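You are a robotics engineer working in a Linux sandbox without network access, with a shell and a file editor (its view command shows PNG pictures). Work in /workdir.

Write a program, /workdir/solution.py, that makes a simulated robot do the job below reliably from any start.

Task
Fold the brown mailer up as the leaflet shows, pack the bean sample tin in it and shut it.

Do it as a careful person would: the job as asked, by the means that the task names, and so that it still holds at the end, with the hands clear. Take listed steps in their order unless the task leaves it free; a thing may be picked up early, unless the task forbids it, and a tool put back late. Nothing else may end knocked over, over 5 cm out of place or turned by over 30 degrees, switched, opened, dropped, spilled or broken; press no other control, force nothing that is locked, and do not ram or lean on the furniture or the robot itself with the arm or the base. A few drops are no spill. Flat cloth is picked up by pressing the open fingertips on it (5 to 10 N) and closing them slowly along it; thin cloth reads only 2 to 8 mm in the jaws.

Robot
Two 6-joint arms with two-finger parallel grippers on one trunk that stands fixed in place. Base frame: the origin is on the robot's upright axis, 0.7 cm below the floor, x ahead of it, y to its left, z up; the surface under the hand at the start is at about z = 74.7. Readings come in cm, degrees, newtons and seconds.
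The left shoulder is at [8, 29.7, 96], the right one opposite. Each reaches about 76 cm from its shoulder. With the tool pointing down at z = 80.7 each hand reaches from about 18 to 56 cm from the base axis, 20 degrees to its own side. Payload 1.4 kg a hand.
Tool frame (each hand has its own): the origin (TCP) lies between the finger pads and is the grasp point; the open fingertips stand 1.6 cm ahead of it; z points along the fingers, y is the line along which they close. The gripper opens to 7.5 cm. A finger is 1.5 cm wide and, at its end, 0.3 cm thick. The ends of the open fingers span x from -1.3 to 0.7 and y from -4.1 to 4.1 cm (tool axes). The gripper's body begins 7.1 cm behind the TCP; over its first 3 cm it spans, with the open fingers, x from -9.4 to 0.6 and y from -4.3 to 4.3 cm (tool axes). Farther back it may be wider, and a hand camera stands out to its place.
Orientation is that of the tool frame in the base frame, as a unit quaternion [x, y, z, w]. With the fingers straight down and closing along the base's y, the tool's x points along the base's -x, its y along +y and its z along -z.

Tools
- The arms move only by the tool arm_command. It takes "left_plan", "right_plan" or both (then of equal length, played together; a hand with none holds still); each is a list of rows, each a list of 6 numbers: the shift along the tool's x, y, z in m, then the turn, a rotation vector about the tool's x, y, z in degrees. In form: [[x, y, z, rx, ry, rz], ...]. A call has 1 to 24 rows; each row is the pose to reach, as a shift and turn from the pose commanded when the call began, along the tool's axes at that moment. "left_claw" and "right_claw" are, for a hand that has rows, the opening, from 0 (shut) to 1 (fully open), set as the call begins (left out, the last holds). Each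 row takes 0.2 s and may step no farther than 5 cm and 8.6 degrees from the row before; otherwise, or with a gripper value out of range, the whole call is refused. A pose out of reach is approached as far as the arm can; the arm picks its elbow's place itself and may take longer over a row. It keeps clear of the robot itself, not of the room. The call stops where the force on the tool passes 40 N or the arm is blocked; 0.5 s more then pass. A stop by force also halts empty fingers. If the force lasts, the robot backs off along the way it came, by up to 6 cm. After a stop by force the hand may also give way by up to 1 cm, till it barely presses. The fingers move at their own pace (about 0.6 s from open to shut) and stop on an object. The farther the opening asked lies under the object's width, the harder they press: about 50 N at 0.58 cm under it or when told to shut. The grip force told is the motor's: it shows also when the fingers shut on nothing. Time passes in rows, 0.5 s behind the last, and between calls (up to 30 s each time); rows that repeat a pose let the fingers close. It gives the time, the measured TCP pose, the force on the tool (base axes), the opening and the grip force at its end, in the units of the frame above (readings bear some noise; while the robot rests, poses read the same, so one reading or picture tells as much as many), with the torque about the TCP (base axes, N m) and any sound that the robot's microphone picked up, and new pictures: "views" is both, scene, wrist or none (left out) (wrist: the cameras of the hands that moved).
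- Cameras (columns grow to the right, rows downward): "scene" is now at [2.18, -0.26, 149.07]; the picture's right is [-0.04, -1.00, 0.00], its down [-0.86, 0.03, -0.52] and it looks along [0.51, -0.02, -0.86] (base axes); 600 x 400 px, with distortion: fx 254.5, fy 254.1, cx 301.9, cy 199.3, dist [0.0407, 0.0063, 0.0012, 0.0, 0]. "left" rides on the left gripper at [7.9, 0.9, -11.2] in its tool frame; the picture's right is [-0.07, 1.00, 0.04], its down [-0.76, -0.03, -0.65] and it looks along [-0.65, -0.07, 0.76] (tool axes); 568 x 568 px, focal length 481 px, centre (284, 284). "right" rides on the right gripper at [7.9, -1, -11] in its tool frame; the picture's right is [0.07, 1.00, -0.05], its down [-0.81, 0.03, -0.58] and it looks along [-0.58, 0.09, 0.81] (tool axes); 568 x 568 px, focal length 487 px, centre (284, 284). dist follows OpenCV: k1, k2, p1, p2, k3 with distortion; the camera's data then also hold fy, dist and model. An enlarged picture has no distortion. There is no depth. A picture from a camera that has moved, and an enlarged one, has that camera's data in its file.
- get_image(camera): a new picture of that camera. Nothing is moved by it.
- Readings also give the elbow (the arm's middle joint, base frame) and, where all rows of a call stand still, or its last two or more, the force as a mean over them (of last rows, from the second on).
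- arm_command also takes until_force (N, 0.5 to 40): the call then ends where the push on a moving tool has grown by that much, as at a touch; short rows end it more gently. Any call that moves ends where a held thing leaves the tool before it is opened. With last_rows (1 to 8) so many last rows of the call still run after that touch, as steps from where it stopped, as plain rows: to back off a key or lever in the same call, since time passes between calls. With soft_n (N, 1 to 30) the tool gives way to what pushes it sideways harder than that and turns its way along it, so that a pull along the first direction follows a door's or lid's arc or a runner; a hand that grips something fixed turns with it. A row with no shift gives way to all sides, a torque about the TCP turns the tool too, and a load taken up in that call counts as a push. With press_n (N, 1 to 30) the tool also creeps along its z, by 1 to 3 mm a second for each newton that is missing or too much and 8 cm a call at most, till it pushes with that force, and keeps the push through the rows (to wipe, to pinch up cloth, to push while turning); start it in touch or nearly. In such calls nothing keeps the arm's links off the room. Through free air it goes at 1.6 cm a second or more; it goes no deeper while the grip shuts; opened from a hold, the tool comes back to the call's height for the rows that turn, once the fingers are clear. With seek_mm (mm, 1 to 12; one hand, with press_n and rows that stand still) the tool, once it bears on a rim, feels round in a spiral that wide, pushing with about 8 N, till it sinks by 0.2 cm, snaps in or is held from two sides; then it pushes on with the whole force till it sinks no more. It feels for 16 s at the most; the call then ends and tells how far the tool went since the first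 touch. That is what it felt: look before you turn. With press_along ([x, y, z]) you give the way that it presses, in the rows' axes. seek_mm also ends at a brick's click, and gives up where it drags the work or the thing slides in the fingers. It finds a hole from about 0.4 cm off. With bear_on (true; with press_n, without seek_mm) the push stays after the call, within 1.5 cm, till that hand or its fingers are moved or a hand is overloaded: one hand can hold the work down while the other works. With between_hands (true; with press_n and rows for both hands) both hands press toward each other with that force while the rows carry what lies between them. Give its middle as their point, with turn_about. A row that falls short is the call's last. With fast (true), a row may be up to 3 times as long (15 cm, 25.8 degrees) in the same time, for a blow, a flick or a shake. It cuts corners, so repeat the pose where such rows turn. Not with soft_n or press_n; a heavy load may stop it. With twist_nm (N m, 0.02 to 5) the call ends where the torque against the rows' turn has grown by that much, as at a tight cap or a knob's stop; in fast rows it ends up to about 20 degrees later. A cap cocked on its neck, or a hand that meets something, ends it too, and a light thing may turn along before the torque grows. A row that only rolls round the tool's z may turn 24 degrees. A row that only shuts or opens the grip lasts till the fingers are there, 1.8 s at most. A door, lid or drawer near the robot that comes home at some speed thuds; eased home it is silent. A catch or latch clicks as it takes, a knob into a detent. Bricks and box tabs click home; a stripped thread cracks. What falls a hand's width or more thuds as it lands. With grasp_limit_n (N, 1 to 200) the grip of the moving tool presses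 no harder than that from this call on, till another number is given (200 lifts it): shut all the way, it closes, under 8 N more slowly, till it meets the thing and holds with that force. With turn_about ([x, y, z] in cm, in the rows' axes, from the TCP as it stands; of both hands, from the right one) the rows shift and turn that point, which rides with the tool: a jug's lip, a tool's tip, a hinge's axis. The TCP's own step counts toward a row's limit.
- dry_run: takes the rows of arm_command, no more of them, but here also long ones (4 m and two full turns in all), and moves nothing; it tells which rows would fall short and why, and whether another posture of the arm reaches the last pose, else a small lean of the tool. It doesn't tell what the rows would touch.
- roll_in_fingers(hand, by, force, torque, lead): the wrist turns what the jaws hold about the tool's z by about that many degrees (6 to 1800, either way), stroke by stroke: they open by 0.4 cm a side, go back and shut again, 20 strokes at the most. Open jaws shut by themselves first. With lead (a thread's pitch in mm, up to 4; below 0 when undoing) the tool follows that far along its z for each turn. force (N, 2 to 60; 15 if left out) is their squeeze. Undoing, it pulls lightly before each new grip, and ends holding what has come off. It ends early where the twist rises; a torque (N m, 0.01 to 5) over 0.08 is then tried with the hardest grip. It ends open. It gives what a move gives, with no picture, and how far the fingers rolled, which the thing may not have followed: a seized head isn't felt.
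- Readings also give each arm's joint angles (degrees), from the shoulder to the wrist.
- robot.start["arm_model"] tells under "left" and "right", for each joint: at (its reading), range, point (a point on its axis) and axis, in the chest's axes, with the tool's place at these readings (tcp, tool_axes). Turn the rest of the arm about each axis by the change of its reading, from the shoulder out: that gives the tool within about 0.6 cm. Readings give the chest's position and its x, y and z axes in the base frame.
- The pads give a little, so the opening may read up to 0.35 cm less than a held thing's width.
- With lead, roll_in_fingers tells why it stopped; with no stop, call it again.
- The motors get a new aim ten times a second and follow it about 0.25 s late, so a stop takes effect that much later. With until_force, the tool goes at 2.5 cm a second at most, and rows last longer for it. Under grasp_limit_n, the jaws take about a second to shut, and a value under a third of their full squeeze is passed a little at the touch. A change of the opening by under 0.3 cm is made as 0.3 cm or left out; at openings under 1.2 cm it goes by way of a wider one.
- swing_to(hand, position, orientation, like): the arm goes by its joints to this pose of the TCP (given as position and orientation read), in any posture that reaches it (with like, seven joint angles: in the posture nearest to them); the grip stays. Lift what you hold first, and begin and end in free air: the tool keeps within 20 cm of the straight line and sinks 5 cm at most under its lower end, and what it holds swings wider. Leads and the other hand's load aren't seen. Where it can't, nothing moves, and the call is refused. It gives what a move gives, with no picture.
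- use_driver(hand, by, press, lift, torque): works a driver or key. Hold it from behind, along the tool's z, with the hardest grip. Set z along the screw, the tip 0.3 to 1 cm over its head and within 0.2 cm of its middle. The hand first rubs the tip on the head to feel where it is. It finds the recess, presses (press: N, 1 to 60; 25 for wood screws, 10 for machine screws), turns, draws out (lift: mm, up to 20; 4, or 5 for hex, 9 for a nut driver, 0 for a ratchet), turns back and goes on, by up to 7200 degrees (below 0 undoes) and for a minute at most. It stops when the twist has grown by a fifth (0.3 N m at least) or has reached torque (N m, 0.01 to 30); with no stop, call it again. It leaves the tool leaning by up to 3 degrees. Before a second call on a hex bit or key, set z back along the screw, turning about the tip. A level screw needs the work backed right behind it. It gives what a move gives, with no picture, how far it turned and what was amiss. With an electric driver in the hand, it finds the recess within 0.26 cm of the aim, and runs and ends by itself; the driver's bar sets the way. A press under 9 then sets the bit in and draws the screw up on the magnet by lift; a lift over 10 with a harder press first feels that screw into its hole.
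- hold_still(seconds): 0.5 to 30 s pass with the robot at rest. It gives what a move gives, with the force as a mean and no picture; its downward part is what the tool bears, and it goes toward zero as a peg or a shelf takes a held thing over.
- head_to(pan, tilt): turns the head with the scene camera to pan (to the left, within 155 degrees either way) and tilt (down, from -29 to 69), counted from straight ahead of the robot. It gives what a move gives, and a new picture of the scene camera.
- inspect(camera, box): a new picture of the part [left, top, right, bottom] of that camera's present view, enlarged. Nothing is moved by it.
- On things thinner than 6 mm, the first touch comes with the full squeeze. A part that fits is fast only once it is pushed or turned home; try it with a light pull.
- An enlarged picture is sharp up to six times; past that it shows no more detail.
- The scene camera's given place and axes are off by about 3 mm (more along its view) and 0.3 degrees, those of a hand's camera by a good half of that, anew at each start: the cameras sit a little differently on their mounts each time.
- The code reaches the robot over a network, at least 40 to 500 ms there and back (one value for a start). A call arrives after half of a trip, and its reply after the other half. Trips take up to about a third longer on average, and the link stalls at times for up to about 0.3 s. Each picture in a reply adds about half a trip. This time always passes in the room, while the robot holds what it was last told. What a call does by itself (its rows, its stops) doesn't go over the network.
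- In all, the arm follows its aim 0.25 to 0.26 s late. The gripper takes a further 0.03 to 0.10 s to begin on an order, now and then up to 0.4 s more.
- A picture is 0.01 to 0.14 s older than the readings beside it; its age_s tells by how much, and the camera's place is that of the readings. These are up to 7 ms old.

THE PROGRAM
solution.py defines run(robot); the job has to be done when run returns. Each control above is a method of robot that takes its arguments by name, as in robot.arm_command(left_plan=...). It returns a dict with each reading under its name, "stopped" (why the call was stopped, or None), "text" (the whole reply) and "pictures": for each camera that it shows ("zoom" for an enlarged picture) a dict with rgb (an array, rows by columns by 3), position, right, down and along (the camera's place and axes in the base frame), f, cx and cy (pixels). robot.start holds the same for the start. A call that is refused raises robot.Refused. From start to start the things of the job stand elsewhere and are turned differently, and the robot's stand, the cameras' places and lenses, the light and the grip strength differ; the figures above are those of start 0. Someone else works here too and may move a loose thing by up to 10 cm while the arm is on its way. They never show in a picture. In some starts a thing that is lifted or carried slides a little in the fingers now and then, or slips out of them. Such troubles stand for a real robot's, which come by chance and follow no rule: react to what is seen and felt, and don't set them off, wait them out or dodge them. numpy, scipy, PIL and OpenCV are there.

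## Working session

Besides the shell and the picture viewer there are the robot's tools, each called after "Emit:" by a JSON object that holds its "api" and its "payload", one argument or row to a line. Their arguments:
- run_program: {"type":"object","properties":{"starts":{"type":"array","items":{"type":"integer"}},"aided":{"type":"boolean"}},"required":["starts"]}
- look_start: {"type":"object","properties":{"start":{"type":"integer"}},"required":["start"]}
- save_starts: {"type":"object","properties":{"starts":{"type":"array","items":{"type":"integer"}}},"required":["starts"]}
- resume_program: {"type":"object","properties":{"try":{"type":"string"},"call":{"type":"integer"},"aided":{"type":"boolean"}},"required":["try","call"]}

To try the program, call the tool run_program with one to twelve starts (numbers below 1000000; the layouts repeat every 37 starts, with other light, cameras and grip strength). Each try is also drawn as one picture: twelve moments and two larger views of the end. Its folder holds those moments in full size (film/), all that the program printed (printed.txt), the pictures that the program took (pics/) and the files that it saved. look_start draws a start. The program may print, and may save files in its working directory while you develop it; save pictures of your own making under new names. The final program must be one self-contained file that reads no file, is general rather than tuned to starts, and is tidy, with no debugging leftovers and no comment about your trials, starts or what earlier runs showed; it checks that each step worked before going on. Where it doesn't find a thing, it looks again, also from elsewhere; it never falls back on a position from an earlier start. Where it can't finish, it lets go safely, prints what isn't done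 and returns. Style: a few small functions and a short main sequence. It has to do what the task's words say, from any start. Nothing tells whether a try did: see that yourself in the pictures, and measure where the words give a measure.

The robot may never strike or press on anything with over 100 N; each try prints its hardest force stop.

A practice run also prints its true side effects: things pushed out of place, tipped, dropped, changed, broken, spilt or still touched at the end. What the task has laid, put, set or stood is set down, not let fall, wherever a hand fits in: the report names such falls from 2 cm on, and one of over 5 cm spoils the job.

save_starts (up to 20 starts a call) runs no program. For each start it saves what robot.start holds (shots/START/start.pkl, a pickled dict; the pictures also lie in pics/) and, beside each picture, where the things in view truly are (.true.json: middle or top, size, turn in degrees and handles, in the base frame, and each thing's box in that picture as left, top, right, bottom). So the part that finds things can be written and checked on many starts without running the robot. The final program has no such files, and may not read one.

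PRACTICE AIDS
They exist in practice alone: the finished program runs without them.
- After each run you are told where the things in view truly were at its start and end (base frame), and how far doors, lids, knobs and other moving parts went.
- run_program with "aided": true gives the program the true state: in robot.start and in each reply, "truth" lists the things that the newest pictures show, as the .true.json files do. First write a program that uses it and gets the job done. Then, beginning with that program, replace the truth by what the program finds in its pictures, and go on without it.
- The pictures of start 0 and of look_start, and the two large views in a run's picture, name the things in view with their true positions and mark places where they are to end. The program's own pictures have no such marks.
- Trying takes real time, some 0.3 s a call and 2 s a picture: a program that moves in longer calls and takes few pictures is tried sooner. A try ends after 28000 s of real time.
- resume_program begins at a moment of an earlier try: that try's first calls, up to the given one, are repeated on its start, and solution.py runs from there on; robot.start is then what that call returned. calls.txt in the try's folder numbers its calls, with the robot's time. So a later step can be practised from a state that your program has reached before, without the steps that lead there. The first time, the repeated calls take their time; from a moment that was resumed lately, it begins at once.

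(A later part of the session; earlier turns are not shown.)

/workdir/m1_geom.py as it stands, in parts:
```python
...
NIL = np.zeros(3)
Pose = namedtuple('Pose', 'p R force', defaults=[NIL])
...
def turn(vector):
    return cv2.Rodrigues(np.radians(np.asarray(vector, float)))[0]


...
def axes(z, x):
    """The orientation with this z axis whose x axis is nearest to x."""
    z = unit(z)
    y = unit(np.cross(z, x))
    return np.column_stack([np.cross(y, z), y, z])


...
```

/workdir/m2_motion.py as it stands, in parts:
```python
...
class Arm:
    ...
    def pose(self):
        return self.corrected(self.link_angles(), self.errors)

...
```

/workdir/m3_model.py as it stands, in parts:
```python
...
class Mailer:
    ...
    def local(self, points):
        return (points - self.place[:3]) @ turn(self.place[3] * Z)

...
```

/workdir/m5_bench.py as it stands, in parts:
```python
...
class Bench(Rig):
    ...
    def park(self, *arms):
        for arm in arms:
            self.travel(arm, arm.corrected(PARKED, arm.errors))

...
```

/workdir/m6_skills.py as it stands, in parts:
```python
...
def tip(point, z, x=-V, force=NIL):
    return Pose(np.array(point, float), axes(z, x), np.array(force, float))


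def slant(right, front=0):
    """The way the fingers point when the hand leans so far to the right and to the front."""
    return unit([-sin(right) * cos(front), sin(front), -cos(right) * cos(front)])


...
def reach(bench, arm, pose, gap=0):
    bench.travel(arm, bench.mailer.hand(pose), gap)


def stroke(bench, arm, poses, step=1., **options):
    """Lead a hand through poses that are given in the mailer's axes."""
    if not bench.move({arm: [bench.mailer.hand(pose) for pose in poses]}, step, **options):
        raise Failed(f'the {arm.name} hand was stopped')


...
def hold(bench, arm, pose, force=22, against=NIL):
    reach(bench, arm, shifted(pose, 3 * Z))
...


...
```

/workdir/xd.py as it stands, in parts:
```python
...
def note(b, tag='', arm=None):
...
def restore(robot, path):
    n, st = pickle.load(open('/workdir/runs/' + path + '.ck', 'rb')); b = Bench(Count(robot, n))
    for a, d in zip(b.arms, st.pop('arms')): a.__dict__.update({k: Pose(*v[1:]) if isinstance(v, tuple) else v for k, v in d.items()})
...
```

```bash
cd /workdir && cat m4_vision.py m5_bench.py
```

```text
# ---------------------------------------------------------------- seeing

def camera_axes(pic):
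    return np.column_stack([pic['right'], pic['down'], pic['along']])


def project(pic, points):
    x, y, z = np.moveaxis((points - pic['position']) @ camera_axes(pic), -1, 0)
    x, y = x / np.maximum(z, .1), y / np.maximum(z, .1)
    k1, k2, p1, p2, k3 = pic.get('dist', np.zeros(5))
    r = x * x + y * y
    radial = 1 + r * (k1 + r * (k2 + r * k3))
    return np.stack([pic['f'] * (x * radial + 2 * p1 * x * y + p2 * (r + 2 * x * x)) + pic['cx'] - .5,
                     pic.get('fy', pic['f']) * (y * radial + 2 * p2 * x * y + p1 * (r + 2 * y * y)) + pic['cy'] - .5], -1)


def sample(image, pixels):
    return map_coordinates(image, np.moveaxis(pixels[..., ::-1], -1, 0), order=1, mode='nearest')


def blur(image, sigma):
    return cv2.GaussianBlur(np.asarray(image, np.float32), (0, 0), sigma)


def redness(rgb):
    rgb = blur(rgb, 1.2) + 4
    return np.log(rgb[..., 0] / rgb[..., 1])


def signed_distance(mask):
    """Distance in pixels from the mask's border, negative inside."""
    outside, inside = (cv2.distanceTransform(m.astype(np.uint8), cv2.DIST_L2, 0) for m in (~mask, mask))
    return np.where(mask, .5 - inside, outside - .5)


def make_blank_field():
    mask = np.zeros((2000, 2000), np.uint8)
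    for panel in PANELS.values():
        cv2.fillPoly(mask, [np.int32((panel.corners[:, :2] + 40) * 25 * 16)], 1, shift=4)
    return signed_distance(mask > 0) / 25 + .02


BLANK_FIELD = make_blank_field()


def blank_distance(points):
    """How far points in the mailer's axes lie outside the flat blank's outline."""
    return sample(BLANK_FIELD, (points[..., :2] + 40) * 25)


def outline_rays(pic):
    """Rays, in the camera's axes, along the border between brown card and green table."""
    red = redness(pic['rgb'])
    down, across = np.gradient(blur(red, 1.2))
    rows, columns = np.nonzero(cv2.Canny(np.int16(across * 1e4), np.int16(down * 1e4), 250, 400, L2gradient=True))
    pixels = np.column_stack([columns, rows])
    way = unit(np.column_stack([across[rows, columns], down[rows, columns]]))
    profile = sample(red, pixels + np.arange(-6, 7)[:, None, None] * way)
    low, high = profile[:2].mean(0), profile[-2:].mean(0)
    step = (high - low) * (high > .04) * (low > -.55)
    clean = step > max(.25, .8 * np.percentile(np.r_[step, 0], 85))
    shift = (.5 - (profile[2:-2] - low)[:, clean] / (high - low)[clean]).sum(0)
    pixels = (pixels[clean] + shift[:, None] * way[clean])[::3]
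    return np.column_stack([pixels + .5 - [pic['cx'], pic['cy']], np.full(len(pixels), pic['f'])])


def outline_misfit(mailer, eye, rays):
    eye, rays = mailer.local(eye), rays @ turn(mailer.place[3] * Z)
    slopes = rays / np.minimum(rays[:, 2:], -1)
    return np.minimum(*(blank_distance(eye + (z - eye[2]) * slopes) for z in (0, CARD)))


def fit(misfit, start, spread, scales, usual=None):
    """Robust least squares, from coarse to fine, with a weak pull towards the usual values."""
    usual, found = start if usual is None else usual, start
    for scale in scales:
        def cost(x):
            e = misfit(x) / scale
            return np.r_[.3 * e / np.hypot(1, e), (x - usual) / spread]
        found = least_squares(lambda t: cost(found + (t - 1) * spread), np.ones(len(start)), diff_step=.001,
                              max_nfev=12, ftol=1e-3).x * spread - spread + found
    return found


PLAN_STEP = .5
PLAN = np.stack(np.meshgrid(np.arange(0, 100, PLAN_STEP), np.arange(-65, 85, PLAN_STEP), [0.]), -1)[:, :, 0]


def from_above(pic, height):
    """The picture redrawn as a plan of the level at this height."""
    return cv2.remap(pic['rgb'], np.float32(project(pic, PLAN + height * Z)), None, cv2.INTER_LINEAR)


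def best_match(plan, weights, reach, yaws):
    """Where and how turned a pattern of weights fits a plan best: the match, x, y and the yaw."""
    count = int(reach / PLAN_STEP)
    grid = np.stack(np.meshgrid(*[np.arange(-count, count + 1) * PLAN_STEP] * 2, [0.]), -1)[:, :, 0]
    plan, found = np.pad(np.float32(plan), count, mode='edge'), []
    for yaw in yaws:
        high, low = weights(grid @ turn(yaw * Z))
        pattern = np.float32(high / high.sum() - low / low.sum())
        _, match, _, (column, row) = cv2.minMaxLoc(cv2.matchTemplate(plan, pattern, cv2.TM_CCORR))
        found.append((match, *PLAN[row, column, :2], yaw))
    return max(found)


def spot_blank(pic):
    """The rough place of the flat blank in a wide picture, or None."""
    def weights(points):
        return blank_distance(points) < 0, abs(blank_distance(points) - 2) < 2
    plan = np.clip(redness(from_above(pic, TABLE_GUESS)), -.2, .2)
    match, x, y, yaw = best_match(plan, weights, 37, range(-225, 135, 5))
    return [x, y, TABLE_GUESS, yaw] if match > .13 else None


def spot_tin(pic, table):
    """The rough place of the tin in a wide picture, by its pale label on the dark teal lid, or None."""
    def weights(points):
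        along, across = abs(points[..., 0]), abs(points[..., 1])
        return (along < 3.3) & (across < 1.8), (abs(along - 5.1) < .8) & (across < 2.2)
    plan = blur(from_above(pic, table + TIN[2]), .6) + 4
    match, x, y, yaw = best_match(np.clip(np.log(plan[..., 0] / plan[..., 1]), -.9, -.1), weights, 7, range(0, 180, 10))
    return np.array([x, y, table, yaw]) if match > .25 else None


def fit_tin(pic, place):
    """The tin's exact place from its label in a close picture, or None."""
    grid = np.stack(np.meshgrid(*[np.arange(-100, 101) / 10] * 2, [TIN[2]]), -1)[:, :, 0] + place[:3]
    red = sample(blur(pic['rgb'][..., 0], 1), project(pic, grid))
    pale = np.uint8(red > .6 * np.percentile(red[80:121, 80:121], 80))
    pale = cv2.morphologyEx(pale, cv2.MORPH_OPEN, np.ones((3, 3)))
    for contour in cv2.findContours(pale, cv2.RETR_LIST, cv2.CHAIN_APPROX_SIMPLE)[0]:
        middle, sides, yaw = cv2.minAreaRect(contour)
        if norm(np.sort(sides) / 10 - LABEL) < .8:
            return np.array([*grid[0, 0, :2] + np.array(middle) / 10, place[2], yaw + 90 * (sides[1] > sides[0])])
    return None


def map_table(pic, mailer):
    """The table's front edge (its inward normal and offset), and balls that fence off the leaflet."""
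    red = redness(from_above(pic, mailer.place[2]))
    distance = blank_distance(mailer.local(PLAN))
    table, card = np.percentile(red[abs(distance - 4) < 2], 40), np.median(red[distance < -1])
    green = cv2.morphologyEx(np.uint8(red < .75 * table + .25 * card), cv2.MORPH_OPEN, np.ones((7, 7)))
    _, labels = cv2.connectedComponents(green | np.uint8(distance < 2))
    top = (labels == np.median(labels[distance < 0])) & (green > 0)
    points = PLAN[top]

    def support(way):
        return np.sum((points @ way < (points @ way).min() + 1) & (points[:, 0] > MOUNT_SHADOW + 2))
    inward = max((turn(angle * Z) @ U for angle in np.arange(-35, 80, .5)), key=support)
    offset = (points @ inward).min() - .5
    strange = np.uint8(~top & (distance > 2) & (PLAN @ inward > offset + 35) & (PLAN[..., 0] > MOUNT_SHADOW))
    strange = cv2.morphologyEx(strange, cv2.MORPH_OPEN, cv2.getStructuringElement(cv2.MORPH_ELLIPSE, (17, 17)))
    rim = PLAN[abs(signed_distance(strange > 0) + 6) < .5][::3]
    fence = [np.column_stack([rim + .5 * h * unit(rim) + (mailer.place[2] + h) * Z, np.full(len(rim), 3.2)])
             for h in range(1, 27, 5)]
    return (inward, offset), np.vstack(fence)


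def fit_blank(pic, place, height_spread):
    rays = outline_rays(pic) @ camera_axes(pic).T

    def misfit(x):
        return outline_misfit(Mailer(x[:4]), pic['position'], rays) - x[4]
    found = fit(misfit, np.r_[place, 0], np.array([5, 5, height_spread, 15, .05]), (1.5, .5, .15))
    return found[:4], np.sum(abs(misfit(found)) < .2)


def take_view(arm, pic):
    """What is needed of a hand camera's picture: the joint angles, and the eye and rays in the hand's axes."""
    p, R, _ = arm.read
    return arm.link_angles(), R.T @ (pic['position'] - p), outline_rays(pic) @ camera_axes(pic).T @ R


def camera_mount(arm, q, errors):
    p, R, _ = arm.corrected(q, errors)
    return Pose(p + R @ errors[18:21], R @ turn(errors[21:]))


def locate_hand(arm, mailer, view, scales):
    """The pose of the camera's mount at which the flat blank looks as in this view, or None."""
    q, eye, rays = view
    p, R, _ = camera_mount(arm, q, arm.errors)
    rays = rays[abs(outline_misfit(mailer, p + R @ eye, rays @ R.T)) < 2.5 * scales[0]]

    def misfit(x):
        return outline_misfit(mailer, p + x[:3] + turn(x[3:]) @ R @ eye, rays @ (turn(x[3:]) @ R).T)
    found = fit(misfit, np.zeros(6), np.repeat([.7, 2.5], 3), scales)
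    if np.sum(abs(misfit(found)) < .1) < max(80, .6 * len(rays)):
        return None
    return Pose(p + found[:3], turn(found[3:]) @ R)


def fit_arm(arm, mailer, views):
    """Fit the arm's errors to its views of the flat blank. Gives the number of views that agree."""
    def misfit(errors):
        pairs = [(camera_mount(arm, q, errors), pose) for q, pose in seen if pose is not None]
        return np.ravel([[a.p - b.p, turn_of(a.R @ b.R.T) / 4] for a, b in pairs])
    for scales in ((1.6, .6, .2, .06), (.5, .2, .06)):
        seen = [(view[0], locate_hand(arm, mailer, view, scales)) for view in views]
        arm.errors = fit(misfit, arm.errors, 12 * ERROR_SPREAD, (1, .3), USUAL_ERRORS)
    return np.sum(norm(misfit(arm.errors).reshape(-1, 6)) < .5)


# ---------------------------------------------------------------- the bench

PARKED = np.array([-60, -15, 95, 72, 90, 0])


class Bench(Rig):
    """The robot with all that it knows of the table, the leaflet, the mailer and the tin."""

    def __init__(self, robot):
        super().__init__(robot)
        self.mailer = Mailer([0, 0, TABLE_GUESS, 0])
        self.tin = self.edge = self.wide = None
        self.fence = np.zeros((0, 4))
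        self.random = np.random.default_rng(0)

    def inland(self, points):
        """How far points lie from the table's front edge."""
        return points @ self.edge[0] - self.edge[1]

    def tin_balls(self):
        if self.tin is None:
            return np.zeros((0, 4))
        points = np.array(list(product(np.linspace(-4.8, 4.8, 5), (-1.3, 1.3), [1.7])))
        return np.column_stack([self.tin[:3] + points @ turn(self.tin[3] * Z).T, np.full(len(points), 2.)])

    def things(self):
        return np.vstack([self.fence, self.tin_balls(), self.mailer.balls()])

    def other(self, arm):
        return self.left if arm is self.right else self.right

    def room(self, arm, pose, things, gap=None):
        """The least distance of the arm from these things, the table and the robot's mount."""
        balls = arm.balls(pose, gap)
        x, _, z, r = balls.T
        mount = np.hypot(np.maximum(x - MOUNT_FRONT, 0), np.maximum(z - MOUNT_TOP, 0)) - r - 2
        return min(ball_gap(balls, things), mount.min(), (z - r).min() - self.mailer.place[2])

    def route(self, arm, goal):
        """A way through free air, even in the joints, with detours as far as they are needed."""
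        other = self.other(arm)
        things = np.vstack([self.things(), other.balls(other.pose()) + [0, 0, 0, 2]])
        ends = np.array([arm.link_angles(), arm.angles_for(goal)[0]])
        rooms = [min(3, self.room(arm, pose, things) - .3) for pose in (arm.pose(), goal)]
        for attempt in range(600):
            detour = self.random.normal(size=(2, 6)) * [1, 1, 1, 1, .6, 1] + [0, -1, 0, 0, 0, 0]
            knots = np.linspace(*ends, 4) + np.pad(detour, ((1, 1), (0, 0))) * min(attempt / 5, 25)
            knots = np.clip(knots, JOINT_LOW + 2, JOINT_HIGH - 2)
            way = [arm.corrected(q, arm.errors) for a, b in zip(knots, knots[1:])
                   for q in np.linspace(a, b, int(max(abs(b - a) / [3, 3, 3, 5, 5, 6])) + 2)[1:]]
            if all(self.room(arm, pose, things) > min(3, *(r + norm(pose.p - end.p) / 6 for r, end in
                                                           zip(rooms, (way[0], goal)))) for pose in way):
                return way
        raise Failed(f'the {arm.name} hand finds no free way')

    def travel(self, arm, goal, gap=None, **options):
        if gap is not None and abs(gap - arm.gap) > .3:
            self.move({arm: [arm.goal]}, gap=gap)
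        if not self.move({arm: self.route(arm, goal)}, step=4.4, **options):
            raise Failed(f'the {arm.name} hand was stopped on its way')

    def park(self, *arms):
        for arm in arms:
            self.travel(arm, arm.corrected(PARKED, arm.errors))

    def look_wide(self, pan=12, tilt=56):
        self.wide = self.take(self.robot.head_to(pan=pan, tilt=tilt))['pictures']['scene']
        return self.wide

    def look_close(self, point, width):
        half = np.array([width / 2, width / 3])
        middle = np.clip(project(self.wide, point), half, [600, 400] - half)
        box = np.r_[middle - half, middle + half].astype(int).tolist()
        self.seen = self.robot.inspect(camera='scene', box=box)
        return self.seen['pictures']['zoom']


GAZES = (12, 56), (-15, 56), (35, 58), (10, 45)


def survey(bench):
    """Find the blank, the table's edge and the leaflet."""
    bench.move({arm: [Pose(*forward(arm.side, q)[:2]) for q in np.linspace(arm.q, [arm.q[0], *PARKED[1:]], 4)]
                for arm in bench.arms}, step=4, gap=0)
    bench.park(*bench.arms)
    for gaze in GAZES:
        place = spot_blank(bench.look_wide(*gaze))
        if place is not None:
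            place, support = fit_blank(bench.look_close(Mailer(place).world(6 * V), 240), place, 1.5)
            if support > 120:
                bench.mailer = Mailer(place)
                bench.edge, bench.fence = map_table(bench.wide, bench.mailer)
                return
    raise Failed('the flat mailer was not found')


def find_tin(bench):
    for gaze in GAZES:
        place = spot_tin(bench.look_wide(*gaze), bench.mailer.place[2])
        bench.tin = None if place is None else fit_tin(bench.look_close(place[:3] + TIN[2] * Z, 102), place)
        if bench.tin is not None:
            return
    raise Failed('the tin was not found')


def viewpoints(bench, arm, count):
    """Poses, as unlike each other as can be, from which the hand's camera sees corners of the blank."""
    things, found = bench.things(), []
    for _ in range(1500):
        lean, tilt, roll, distance = bench.random.uniform([-5, -10, -110, 25], [35, 50, 110, 32])
        R = turn(-lean * V) @ turn(-arm.side * tilt * U) @ axes(-Z, -U) @ turn(roll * Z)
        corner = bench.mailer.world(bench.random.choice([[17, -8, 0], [17, 8, 0], [12, 14, 0], [10, 25, 0]])
                                    * [bench.random.choice([-1, 1]), 1, 1])
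        pose = Pose(corner - R @ ([7.9, 0, -12.7] + distance * unit([-.4, 0, 1])), R)
        q, margin = arm.angles_for(pose)
        if margin > 10 and bench.inland(corner) > 5 and corner[0] > 26 and bench.room(arm, pose, things) > 4:
            found.append((q / [15, 20, 25, 25, 20, 50], pose))
    chosen = [min(found, key=lambda view: norm(view[0] - np.mean([q for q, _ in found], 0)))]
    while len(chosen) < count:
        chosen.append(max(found, key=lambda view: min(norm(view[0] - q) for q, _ in chosen)))
    return [pose for _, pose in chosen[:1] + sorted(chosen[1:], key=lambda view: view[0][5])]


def calibrate(bench, arm):
    """Learn how the arm truly stands at its readings, from its camera's pictures of the flat blank."""
    views, rests = [], []
    for pose in viewpoints(bench, arm, 11):
        bench.travel(arm, pose)
        bench.take(bench.robot.hold_still(seconds=.5))
        rests.append((arm.q, arm.lag()))
        views.append(take_view(arm, bench.robot.get_image(camera=arm.name)['pictures'][arm.name]))
    arm.learn_friction(rests)
    agreeing = fit_arm(arm, bench.mailer, views)
    bench.park(arm)
    return agreeing
```

```bash
cd /workdir && cat m6_skills.py xd.py x3.py x4.py x5.py x2.py mk dl.py mont.py
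```

```text
# ---------------------------------------------------------------- handling card

def tip(point, z, x=-V, force=NIL):
    return Pose(np.array(point, float), axes(z, x), np.array(force, float))


def slant(right, front=0):
    """The way the fingers point when the hand leans so far to the right and to the front."""
    return unit([-sin(right) * cos(front), sin(front), -cos(right) * cos(front)])


def shifted(pose, by, force=NIL):
    return Pose(pose.p + by, pose.R, np.array(force, float))


def reach(bench, arm, pose, gap=0):
    bench.travel(arm, bench.mailer.hand(pose), gap)


def stroke(bench, arm, poses, step=1., **options):
    """Lead a hand through poses that are given in the mailer's axes."""
    if not bench.move({arm: [bench.mailer.hand(pose) for pose in poses]}, step, **options):
        raise Failed(f'the {arm.name} hand was stopped')


def rise(bench, arm, height=4):
    now = arm.pose()
    bench.move({arm: [now, shifted(now, height * Z)]}, 1.5)


def hold(bench, arm, pose, force=22, against=NIL):
    reach(bench, arm, shifted(pose, 3 * Z))
    stroke(bench, arm, [pose, shifted(pose, NIL, -force / 2 * Z), shifted(pose, NIL, against - force * Z)])


def radial(name, angle):
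    """The way a panel extends, and its face's normal, when it is folded so far off a flat parent."""
    out = PANELS[name].out
    return out * cos(angle) + Z * sin(angle), Z * cos(angle) - out * sin(angle)


def pry(bench, arm, name, edge, z, x, top, push=12):
    """Butt the fingertips against a flat panel's free edge and lift it by friction, so that it stays ajar."""
    out = PANELS[name].out
    length = (edge - PANELS[name].hinge) @ out + .2
    root = edge - (length - .2) * out
    reach(bench, arm, tip(edge + 1.6 * out + 3 * Z, z, x))
    stroke(bench, arm, [tip(edge + 1.1 * out, z, x), tip(edge + 1.1 * out, z, x, -6 * Z),
                        tip(edge + .2 * out, z, x, -6 * Z - 5 * out), tip(edge + .2 * out, z, x, -6 * Z - push * out)], .7)

    def lifted(angle):
        along, normal = radial(name, angle)
        return tip(root + length * along, z, x, Z * np.interp(angle, [0, 2, 12], [-4, -2.5, 0])
                   - out * np.interp(angle, [15, 40], [push, .5 * push]))
    angles = [0, 2, *range(4, top, 2)]
    for _ in range(4):
        stroke(bench, arm, [lifted(angle) for angle in angles])
        now = bench.mailer.local(arm.pose().p) - root
        print('   pry', now, atan(now[2], now @ out).round())
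        if atan(now[2], now @ out) > top - 5:
            break
        angles = angles[-1] + np.array([3, 6])
    note(bench, 'pried', arm)
    stroke(bench, arm, [tip(root + now, z, x), tip(root + now + 3 * out, z, x)])


def drag(bench, place, spots):
    """Press both hands on the card and slide it to a new place."""
    start = bench.mailer.place
    grips = {arm: axes(turn(-90 * Z) @ slant(-20 * arm.side, 15), -U) for arm in bench.arms}
    stages = [Mailer(p) for p in np.linspace(start, place, int(abs(place[3] - start[3]) / 6) + 2)]
    ways = {arm: [Pose(m.world(np.array(spots[arm], float)), grips[arm], -12 * Z) for m in stages] for arm in bench.arms}
    for arm, way in ways.items():
        bench.travel(arm, shifted(way[0], 3 * Z), 0)
        way[1:] = [b._replace(force=b.force + 5 * unit(b.p - a.p)) for a, b in zip(way, way[1:])]
    bench.move({arm: [shifted(way[0], NIL), *way, shifted(way[-1], NIL), shifted(way[-1], 3 * Z)]
                for arm, way in ways.items()}, 1.)
    bench.mailer.place = np.array(place, float)


# ---- dev helpers
import pickle, time, os
np.set_printoptions(precision=1, suppress=True, linewidth=200)
_take = Rig.take
def take(self, reply):
    for l in reply['text'].split('\n'):
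        if not l.startswith(('t:', 'left_', 'right_', 'chest', 'head')) and 'joints allow' not in l and 'pics/' not in l: print('  >>', l[:230])
    return _take(self, reply)
Rig.take = take
class Count:
    def __init__(s, robot, n=0): s.r, s.n, s.start, s.Refused = robot, n, robot.start, robot.Refused
    def __getattr__(s, k):
        def f(**kw):
            r = getattr(s.r, k)(**kw); s.n += 1; return r
        return f
def short(n): return n.replace('brown mailer', '').replace(' wall', '').replace('lid wing', 'wing').replace(' flap', '').strip()
def true_place(truth):
    T = {short(t['name']): t for t in truth}; m = T.get('')
    if m is None: return None
    A = [(0, 0)]; B = [m['centre'][:2]]
    for n in ('front', 'back', 'left outer', 'right outer'):
        if n in T: A += [PANELS[n].hinge[:2]]; B += [T[n]['pivot'][:2]]
    A = np.array(A) @ [1, 1j]; B = np.array(B) @ [1, 1j]
    a = np.angle(((B - B.mean()) * np.conj(A - A.mean())).sum() + 10 * np.exp(1j * np.radians(m['yaw']))); o = B.mean() - A.mean() * np.exp(1j * a)
    return np.array([o.real, o.imag, m['centre'][2], np.degrees(a), m['tilt']])
SHOTS = []
USE_TRUTH = True
def note(b, tag='', arm=None):
    pic = b.look_close(b.mailer.world(4 * V + 5 * Z), 240); T = b.seen.get('truth')
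    if T is None: return
    p = true_place(T); o = ''
    if not hasattr(b, 'bias'): b.bias = b.mailer.place - p[:4]; b.tf = dict(b.mailer.folds)
    if arm: o += '%s tip %s err %s m%d ' % (arm.name[0], b.mailer.local(arm.pose().p), b.mailer.local(arm.pose().p) - b.mailer.local(arm.goal.p), arm.angles_for(arm.goal)[1])
    if p is not None:
        d = p[:4] + b.bias - b.mailer.place
        if norm(d[:3]) > .2 or abs(d[3]) > .8 or p[4]: o += 'MOVED %s tilt %d ' % (d, p[4])
        if USE_TRUTH: b.mailer.place += d * [1, 1, 0, 1]
    for t in T:
        n = short(t['name'])
        if 'now' in t:
            if abs(t['now'] - b.tf[n]) > 1.5: o += '%s=%.0f ' % (n.replace('left ', 'L').replace('right ', 'R'), t['now'])
            b.tf[n] = t['now']
            if USE_TRUTH: b.mailer.folds[n] = t['now']
    print(b.robot.n, tag, o)
    SHOTS.append((tag, pic, None if p is None else p[:4] + b.bias, dict(b.tf), np.vstack([a.balls(a.pose()) for a in b.arms])))
def save(b, name):
    r = b.robot; b.robot = None; st = dict(b.__dict__); st['arms'] = [a.__dict__ for a in b.arms]; st['mailer'] = b.mailer.__dict__; del st['left'], st['right']
    pickle.dump((r.n, st), open(name + '.ck', 'wb')) if False else open(name + '.ck', 'wb').write(pickle.dumps((r.n, plain(st)))); b.robot = r; print('CHECKPOINT', name, r.n)
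def plain(x):
    if isinstance(x, Pose): return ('POSE', *x)
    if isinstance(x, dict): return {k: plain(v) for k, v in x.items()}
    if isinstance(x, list): return [plain(v) for v in x]
    return x
def restore(robot, path):
    n, st = pickle.load(open('/workdir/runs/' + path + '.ck', 'rb')); b = Bench(Count(robot, n))
    for a, d in zip(b.arms, st.pop('arms')): a.__dict__.update({k: Pose(*v[1:]) if isinstance(v, tuple) else v for k, v in d.items()})
    b.mailer.__dict__.update(st.pop('mailer')); del st['robot']; b.__dict__.update(st); return b
def run(robot):
    try: main(robot)
    except Exception as e:
        import traceback; print('EXC', repr(e), [(f.name, f.lineno) for f in traceback.extract_tb(e.__traceback__)][1:])
    pickle.dump(SHOTS, open('shots.pkl', 'wb'))
_send = Rig.send
def send(self, commands, options):
    n = max(map(len, commands.values())); P = [commands.get(a, [a.command] * n) for a in self.arms]
    g = [ball_gap(self.left.balls(l), self.right.balls(r)) for l, r in zip(*P)]; k = int(np.argmin(g))
    if g[k] < 1:
        A, B = self.left.balls(P[0][k]), self.right.balls(P[1][k]); G = cdist(A[:, :3], B[:, :3]) - A[:, 3:] - B[:, 3]
        print('  ARMS %.1f' % g[k], *np.unravel_index(G.argmin(), G.shape))
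    for a in commands:
        q, m = min((inverse(a.side, *c[:2]) for c in commands[a]), key=lambda t: t[1])
        if m < 1: print('  LIMIT', a.name, q)
    return _send(self, commands, options)
Rig.send = send
def lid_way(s, angles):
    way=[]
    for a in angles:
        along,n=radial('back',a)
        way.append(tip(HALF_DEPTH*V+np.interp(a,[0,70,110],[13,13,12])*along-np.interp(a,[0,60,120,160],[-.3,.7,.7,.2])*n+s*U*np.interp(a,[0,30,80],[13.8,13.2,10.5]),slant(s*np.interp(a,[90,160],[40,35]),np.interp(a,[30,90],[30,0]))))
    return way
def main(robot):
    b=restore(robot,'013_start3/dragged');L,R=b.arms
    hold(b,R,tip((6,17,.3),slant(25,30)))
    pry(b,L,'left wing',np.array([-15.05,20,0]),slant(-15,20),-V,36,10);note(b,'released',L)
    rise(b,R);hold(b,R,tip((5,0,.3),slant(35,15)),12)
    w=lid_way(-1,range(0,86,5))
    reach(b,L,shifted(w[0],-3*U+2*Z));stroke(b,L,[shifted(w[0],-2.5*U),w[0]]);note(b,'under',L)
    stroke(b,L,w[:5]);note(b,'20',L);stroke(b,L,w[5:],1.5);note(b,'85',L)
    stroke(b,L,w[:5:-1]+[shifted(w[6],-5*U)],2);note(b,'released',L)
    rise(b,R);hold(b,R,tip((20,0,.3),slant(30,10)),12)
    w=lid_way(-1,range(30,161,5));stroke(b,L,w,1.5);note(b,'160',L)
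    stroke(b,L,w[:6:-1]+[shifted(w[7],-8*U)],2);note(b,'released',L)
    rise(b,R);b.park(R)
    save(b,'back')
    hold(b,L,tip((-6,2,.3),slant(-40,10)))
    pry(b,R,'front',np.array([4.,-12.9,0]),slant(20,12),U,36);note(b,'released',R)
def main(robot):
    b=restore(robot,'013_start3/dragged');L,R=b.arms
    b.park(R);hold(b,L,tip((-1,4,.3),slant(-35,0),-U),24,-4*V)
    out=-V;edge=np.array([2.5,-12.9,0])
    for tilt,lean,gap,push,down in ((0,0,0,10,5),(0,20,0,10,5),(-10,0,0,10,5),(-18,0,0,10,5),(-10,20,0,10,5),(0,0,0,7,5),(-10,0,0,7,3),(5,0,7.5,10,5),(15,0,7.5,10,5),(5,20,7.5,10,5),(0,-15,0,10,5),(6,0,0,10,5)):
      try:
        Rr=turn(tilt*U)@turn(lean*V)@axes(-Z,U);off=Rr[:,1]*np.sign(Rr[1,1])*(3.75 if gap else -.25)
        P=lambda p,F=NIL:Pose(p+off,Rr,np.array(F,float));at=lambda:np.round(b.mailer.local(R.pose().p-R.pose().R@(Rr.T@off))-edge,2)[1:].tolist()
        reach(b,R,P(edge+1.6*out+3*Z),gap)
        stroke(b,R,[P(edge+out),P(edge+out,-down*Z)],.7);o=[at()]
        stroke(b,R,[P(edge,-down*Z-5*out),P(edge,-down*Z-push*out)],.7);o+=[at(),turn_of(R.pose().R@R.goal.R.T).round()]
        stroke(b,R,[P(edge,-1*Z-push*out)],.7);o+=[at()]
        stroke(b,R,[P(edge+.2*Z,-push*out),P(edge+.5*Z,-push*out),P(edge+.8*Z,-push*out)],.7);o+=[at()]
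        print((tilt,lean,gap,push,down),*o,end=' ');b.tf['front']=0;note(b)
      except Failed: pass
      stroke(b,R,[P(edge+Z),P(edge+2*out+2*Z)])
import re
def main(robot):
    b=restore(robot,'013_start3/dragged');L,R=b.arms;rng=np.random.default_rng(0);out=[]
    b.park(R)
    for k in range(6):
        if k<5: reach(b,L,tip((-3,0,6),slant(-[0,30,20,45,10][k],[0,10,-10,20,25][k]),[-V,-V,-U,-U,-V+U][k]),7.5*(k==4))
        else: b.park(L)
        reach(b,R,tip((22,-3,10),slant(10,0)))
        n=0
        while n<(40 if k<5 else 90):
            P=b.mailer.hand(tip(rng.uniform([-3,-14,1],[14,14,10]) if k<5 else rng.uniform([-8,-28,0],[25,-8,14]),slant(rng.uniform(-10,50),rng.uniform(-20,40)),turn(rng.uniform(-60,140)*Z)@-V))
            q,m=inverse(-1,*P[:2]);B=R.balls(P);A=L.balls(L.command)
            x,_,z,r=B.T;g=ball_gap(A,B) if k<5 else (np.hypot(np.maximum(x-15.5,0),np.maximum(z-89.3,0))-r).min()
            if m<5 or not -2<g<5: continue
            t=robot.dry_run(right_plan=R.rows([P]))['text'];n+=1;out.append((k,g,t,L.command[:2],L.gap,P[:2]))
    pickle.dump(out,open('dry.pkl','wb'))
def run(robot):
    b=Bench(robot);t=time.process_time();survey(b);out={}
    for a in b.arms:
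        v=calibrate(b,a);e=[view_misfit(a,a.errors,w) for w in v]
        print(a.name,a.errors.round(1),[(len(x),round(100*np.median(abs(x)))) for x in e],time.process_time()-t)
        w=[]
        for pose in viewpoints(b,a,10):
            b.travel(a,pose);w.append(take_view(a,b.mailer,robot.get_image(camera=a.name)['pictures'][a.name]))
        T=[]
        for lean,tilt,roll in ((0,0,0),(0,30,0),(20,15,60),(20,0,-60),(25,35,30)):
            R=turn(-lean*V)@turn(-a.side*tilt*U)@axes(-Z,-U)@turn(a.side*roll*Z)
            p=b.mailer.world(np.array([0,5,.3]))
            if a.angles_for(Pose(p,R))[1]<4: continue
            b.travel(a,Pose(p+3*Z,R));b.move({a:[Pose(p,R),Pose(p,R,-7*Z)]},step=1)
            P=a.pose();low=min((P.p+P.R@[x,y,0])[2] for x in(-.5,.6) for y in(-.25,.25));T.append((a.link_angles(),p[2]));print('touch %.2f'%(low-p[2]),end=' ')
            b.move({a:[Pose(p+3*Z,R)]})
        print();b.park(a);out[a.name]=(v,w,T)
    pickle.dump(({k:([(q,m.place,e,r) for q,m,e,r in v+w],T) for k,(v,w,T) in out.items()},LOG),open('log.pkl','wb'))
#!/bin/sh
cd /workdir; cat m[1-9]_*.py xd.py "$@" > solution.py
import glob,time,pickle,os,sys
os.chdir('/workdir')
for f in sorted(glob.glob('m[1-9]_*.py')): exec(compile(open(f).read(),f,'exec'))
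np.set_printoptions(precision=2,suppress=True,linewidth=200)
START=pickle.load(open('shots/0/start.pkl','rb'))
class Fake: start=START
import sys, numpy as np
from PIL import Image, ImageDraw
def mont(files,out,cols=3,scale=1.0,gain=1.0):
    ims=[Image.open(f).convert('RGB') for f in files]
    ims=[i.resize((int(i.width*scale),int(i.height*scale)),Image.LANCZOS) for i in ims]
    w=max(i.width for i in ims);h=max(i.height for i in ims)
    rows=(len(ims)+cols-1)//cols
    M=Image.new('RGB',(w*cols,h*rows))
    for k,i in enumerate(ims):
        a=np.asarray(i).astype(float)
        g=gain if gain>0 else min(2.5,115/max(1,a.mean()))
        i=Image.fromarray(np.clip(a*g,0,255).astype(np.uint8))
        ImageDraw.Draw(i).text((3,3),files[k].split('/')[-1],fill=(255,255,0))
        M.paste(i,((k%cols)*w,(k//cols)*h))
    M.save(out)
if __name__=='__main__':
    mont(sys.argv[5:],sys.argv[1],int(sys.argv[2]),float(sys.argv[3]),float(sys.argv[4]))
```

View /workdir/start0/pics/000_scene.png

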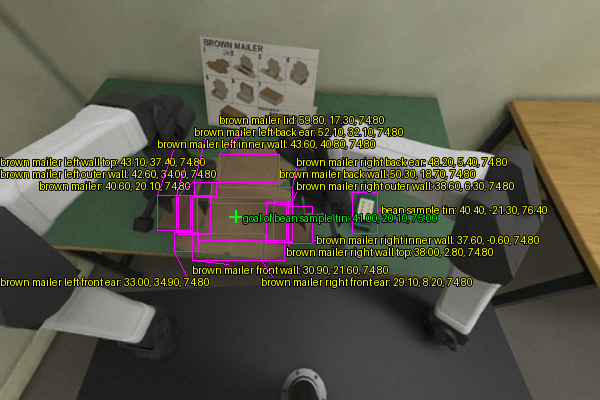

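```bash
cd /workdir && cat > x4.py <<'E'
def main(robot):
    b=restore(robot,'013_start3/dragged');L,R=b.arms
    b.park(R);hold(b,L,tip((0,4.5,.3),slant(-35,-15),-V),24,-4*V)
    out=-V;edge=np.array([2.5,-12.9,0])
    for tilt,lean,gap,push,down,roll in ((0,20,0,10,5,0),(0,20,0,7,4,0),(0,20,0,5,4,0),(-8,20,0,8,4,0),(6,20,0,8,4,0),(0,0,0,8,4,0),(0,20,7.5,8,4,0),(10,20,7.5,8,4,0),(20,20,7.5,8,4,0),(0,20,7.5,5,4,0),(0,15,0,8,4,60),(-6,15,0,8,4,60),(0,15,0,5,4,60)):
      try:
        Rr=turn(tilt*U)@turn(lean*V)@axes(-Z,turn(roll*Z)@U);off=Rr[:,1]*np.sign(Rr[1,1])*(3.75 if gap else -.25)
        P=lambda p,F=NIL:Pose(p+off,Rr,np.array(F,float));at=lambda:np.round(b.mailer.local(R.pose().p-R.pose().R@(Rr.T@off))-edge,2)[1:].tolist()
        reach(b,R,P(edge+1.6*out+3*Z),gap)
        stroke(b,R,[P(edge+1.2*out),P(edge+1.2*out,-down*Z)],.7);o=[at()]
        stroke(b,R,[P(edge,-down*Z-4*out),P(edge,-down*Z-push*out)],.7);o+=[at()]
        stroke(b,R,[P(edge+.1*Z,-push*out),P(edge+.6*Z,Z-push*out),P(edge+1.*Z,Z-push*out)],.7);o+=[at()]
        print((tilt,lean,gap,push,roll),*o,end=' ');b.tf['front']=0;note(b)
      except Failed: pass
      stroke(b,R,[P(edge+Z),P(edge+2*out+2*Z)])
E
./mk x4.py
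```

```text
(no output)
```

Emit:
{"api": "resume_program", "payload": {
  "try": "013_start3",
  "call": 102,
  "aided": true
}}

```text
start 3: the program ran to its end; ended at 326 s after 39 calls; force stops 0; side effects: roast box is still touched; picture: runs/021_start3/film.png
truly, at the start (base frame, cm): brown mailer middle [37.5, -1.5, 75.0], turned -86.0 degrees; bean sample tin middle [57.6, -26.7, 76.5], turned -24.0 degrees; brown mailer inside top [37.9, -1.5, 75.1], turned -86.0 degrees; brown mailer right inner wall middle [38.9, -22.4, 75.0], turned to 0.0 degrees (shut 90.0, open 0.0); brown mailer right wall top middle [38.6, -18.9, 75.0], turned to 0.0 degrees (shut 90.0, open 0.0); brown mailer right outer wall middle [38.4, -15.5, 75.0], turned to 0.0 degrees (shut 90.0, open 0.0); brown mailer right front ear middle [28.7, -15.6, 75.0], turned to -0.0 degrees (shut 90.0, open 0.0); brown mailer left front ear middle [26.9, 11.3, 75.0], turned to -0.0 degrees (shut 90.0, open 0.0); brown mailer front wall middle [27.7, -2.2, 75.0], turned to 0.0 degrees (shut 90.0, open 0.0); brown mailer right back ear middle [48.0, -14.3, 75.0], turned to 0.0 degrees (shut 90.0, open 0.0); brown mailer left outer wall middle [36.5, 12.5, 75.0], turned to 0.0 degrees (shut 90.0, open 0.0); brown mailer left wall top middle [36.3, 15.9, 75.0], turned to 0.0 degrees (shut 90.0, open 0.0); brown mailer left inner wall middle [36.1, 19.4, 75.0], turned to 0.0 degrees (shut 90.0, open 0.0); brown mailer left back ear middle [46.2, 12.6, 75.0], turned to 0.0 degrees (shut 90.0, open 0.0); brown mailer back wall middle [47.3, -0.8, 75.0], turned to -0.0 degrees (shut 90.0, open 0.0); brown mailer right lid wing middle [57.8, -12.2, 75.0], turned to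 0.0 degrees (shut 90.0, open 0.0)
truly, at the end (base frame, cm): brown mailer middle [41.0, 3.0, 75.0], turned -89.0 degrees; bean sample tin middle [57.6, -26.7, 76.5], turned -24.0 degrees; brown mailer back wall middle [50.8, 3.2, 75.0], turned to 0.0 degrees (shut 90.0, open 0.0); brown mailer front wall middle [31.2, 2.8, 75.0], turned to 0.4 degrees (shut 90.0, open 0.0); brown mailer right front ear middle [31.6, -10.7, 75.0], turned to 0.0 degrees (shut 90.0, open 0.0); brown mailer left back ear middle [50.4, 16.7, 75.0], turned to 0.1 degrees (shut 90.0, open 0.0); brown mailer left outer wall middle [40.7, 17.0, 75.0], turned to 0.1 degrees (shut 90.0, open 0.0); brown mailer lid middle [60.5, 3.4, 75.0], turned to -0.0 degrees (shut 90.0, open 0.0); brown mailer right back ear middle [51.0, -10.2, 75.0], turned to 0.1 degrees (shut 90.0, open 0.0); brown mailer right outer wall middle [41.3, -11.0, 75.0], turned to 0.1 degrees (shut 90.0, open 0.0); brown mailer left front ear middle [31.1, 16.3, 75.0], turned to 0.1 degrees (shut 90.0, open 0.0); brown mailer left wall top middle [40.7, 20.5, 75.0], turned to 0.0 degrees (shut 90.0, open 0.0); brown mailer left lid wing middle [60.4, 15.5, 75.0], turned to 0.0 degrees (shut 90.0, open 0.0); brown mailer right wall top middle [41.4, -14.5, 75.0], turned to 0.2 degrees (shut 90.0, open 0.0); brown mailer right lid wing middle [60.9, -8.6, 75.0], turned to 0.0 degrees (shut 90.0, open 0.0); brown mailer left inner wall middle [40.6, 23.9, 75.0], turned to 0.0 degrees (shut 90.0, open 0.0)
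truly, parts that move: brown mailer right inner wall turns from 90 (shut) to 0 (open) degrees: 0 at the start, 0 to 0 on the way, 0 at the end; brown mailer right wall top turns from 90 (shut) to 0 (open) degrees: 0 at the start, 0 to 0.2 on the way, 0.2 at the end; brown mailer right outer wall turns from 90 (shut) to 0 (open) degrees: 0 at the start, 0 to 0.1 on the way, 0.1 at the end; brown mailer right front ear turns from 90 (shut) to 0 (open) degrees: -0 at the start, -0 to -0 on the way, 0 at the end; brown mailer left front ear turns from 90 (shut) to 0 (open) degrees: -0 at the start, -0 to 0.1 on the way, 0.1 at the end; brown mailer front wall turns from 90 (shut) to 0 (open) degrees: 0 at the start, 0 to 6.6 on the way, 0.4 at the end; brown mailer right back ear turns from 90 (shut) to 0 (open) degrees: 0 at the start, 0 to 0.1 on the way, 0.1 at the end; brown mailer left outer wall turns from 90 (shut) to 0 (open) degrees: 0 at the start, 0 to 0.1 on the way, 0.1 at the end
(0, 20, 0, 10, 0) [-1.46, -0.07] [0.55, -0.03] [0.69, 0.74] 112  front=6 
(0, 20, 0, 7, 0) [-1.36, -0.08] [0.38, -0.02] [0.52, 0.74] 118  front=7 
(0, 20, 0, 5, 0) [-1.24, -0.05] [0.26, -0.07] [0.43, 0.82] 124  
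(-8, 20, 0, 8, 0) [-1.33, -0.04] [0.39, -0.08] [0.5, 0.72] 130  front=6 
(6, 20, 0, 8, 0) [-1.19, -0.03] [0.48, -0.01] [0.62, 0.73] 136  front=6 
  ARMS 0.1 41 47
  ARMS 0.9 41 47
  ARMS 0.0 41 47
  >> right hand out of reach, approached as far as the arm can: row 2 (row 2: the arm would meet the other arm; short by 0.7 cm and 1.0 degrees)
  ARMS -0.5 41 47
  >> right hand out of reach, approached as far as the arm can: row 1 (row 1: the arm would meet the other arm; short by 2.4 cm and 4.0 degrees)
EXC Failed('the right hand was stopped') [('main', 857), ('stroke', 711)]
```

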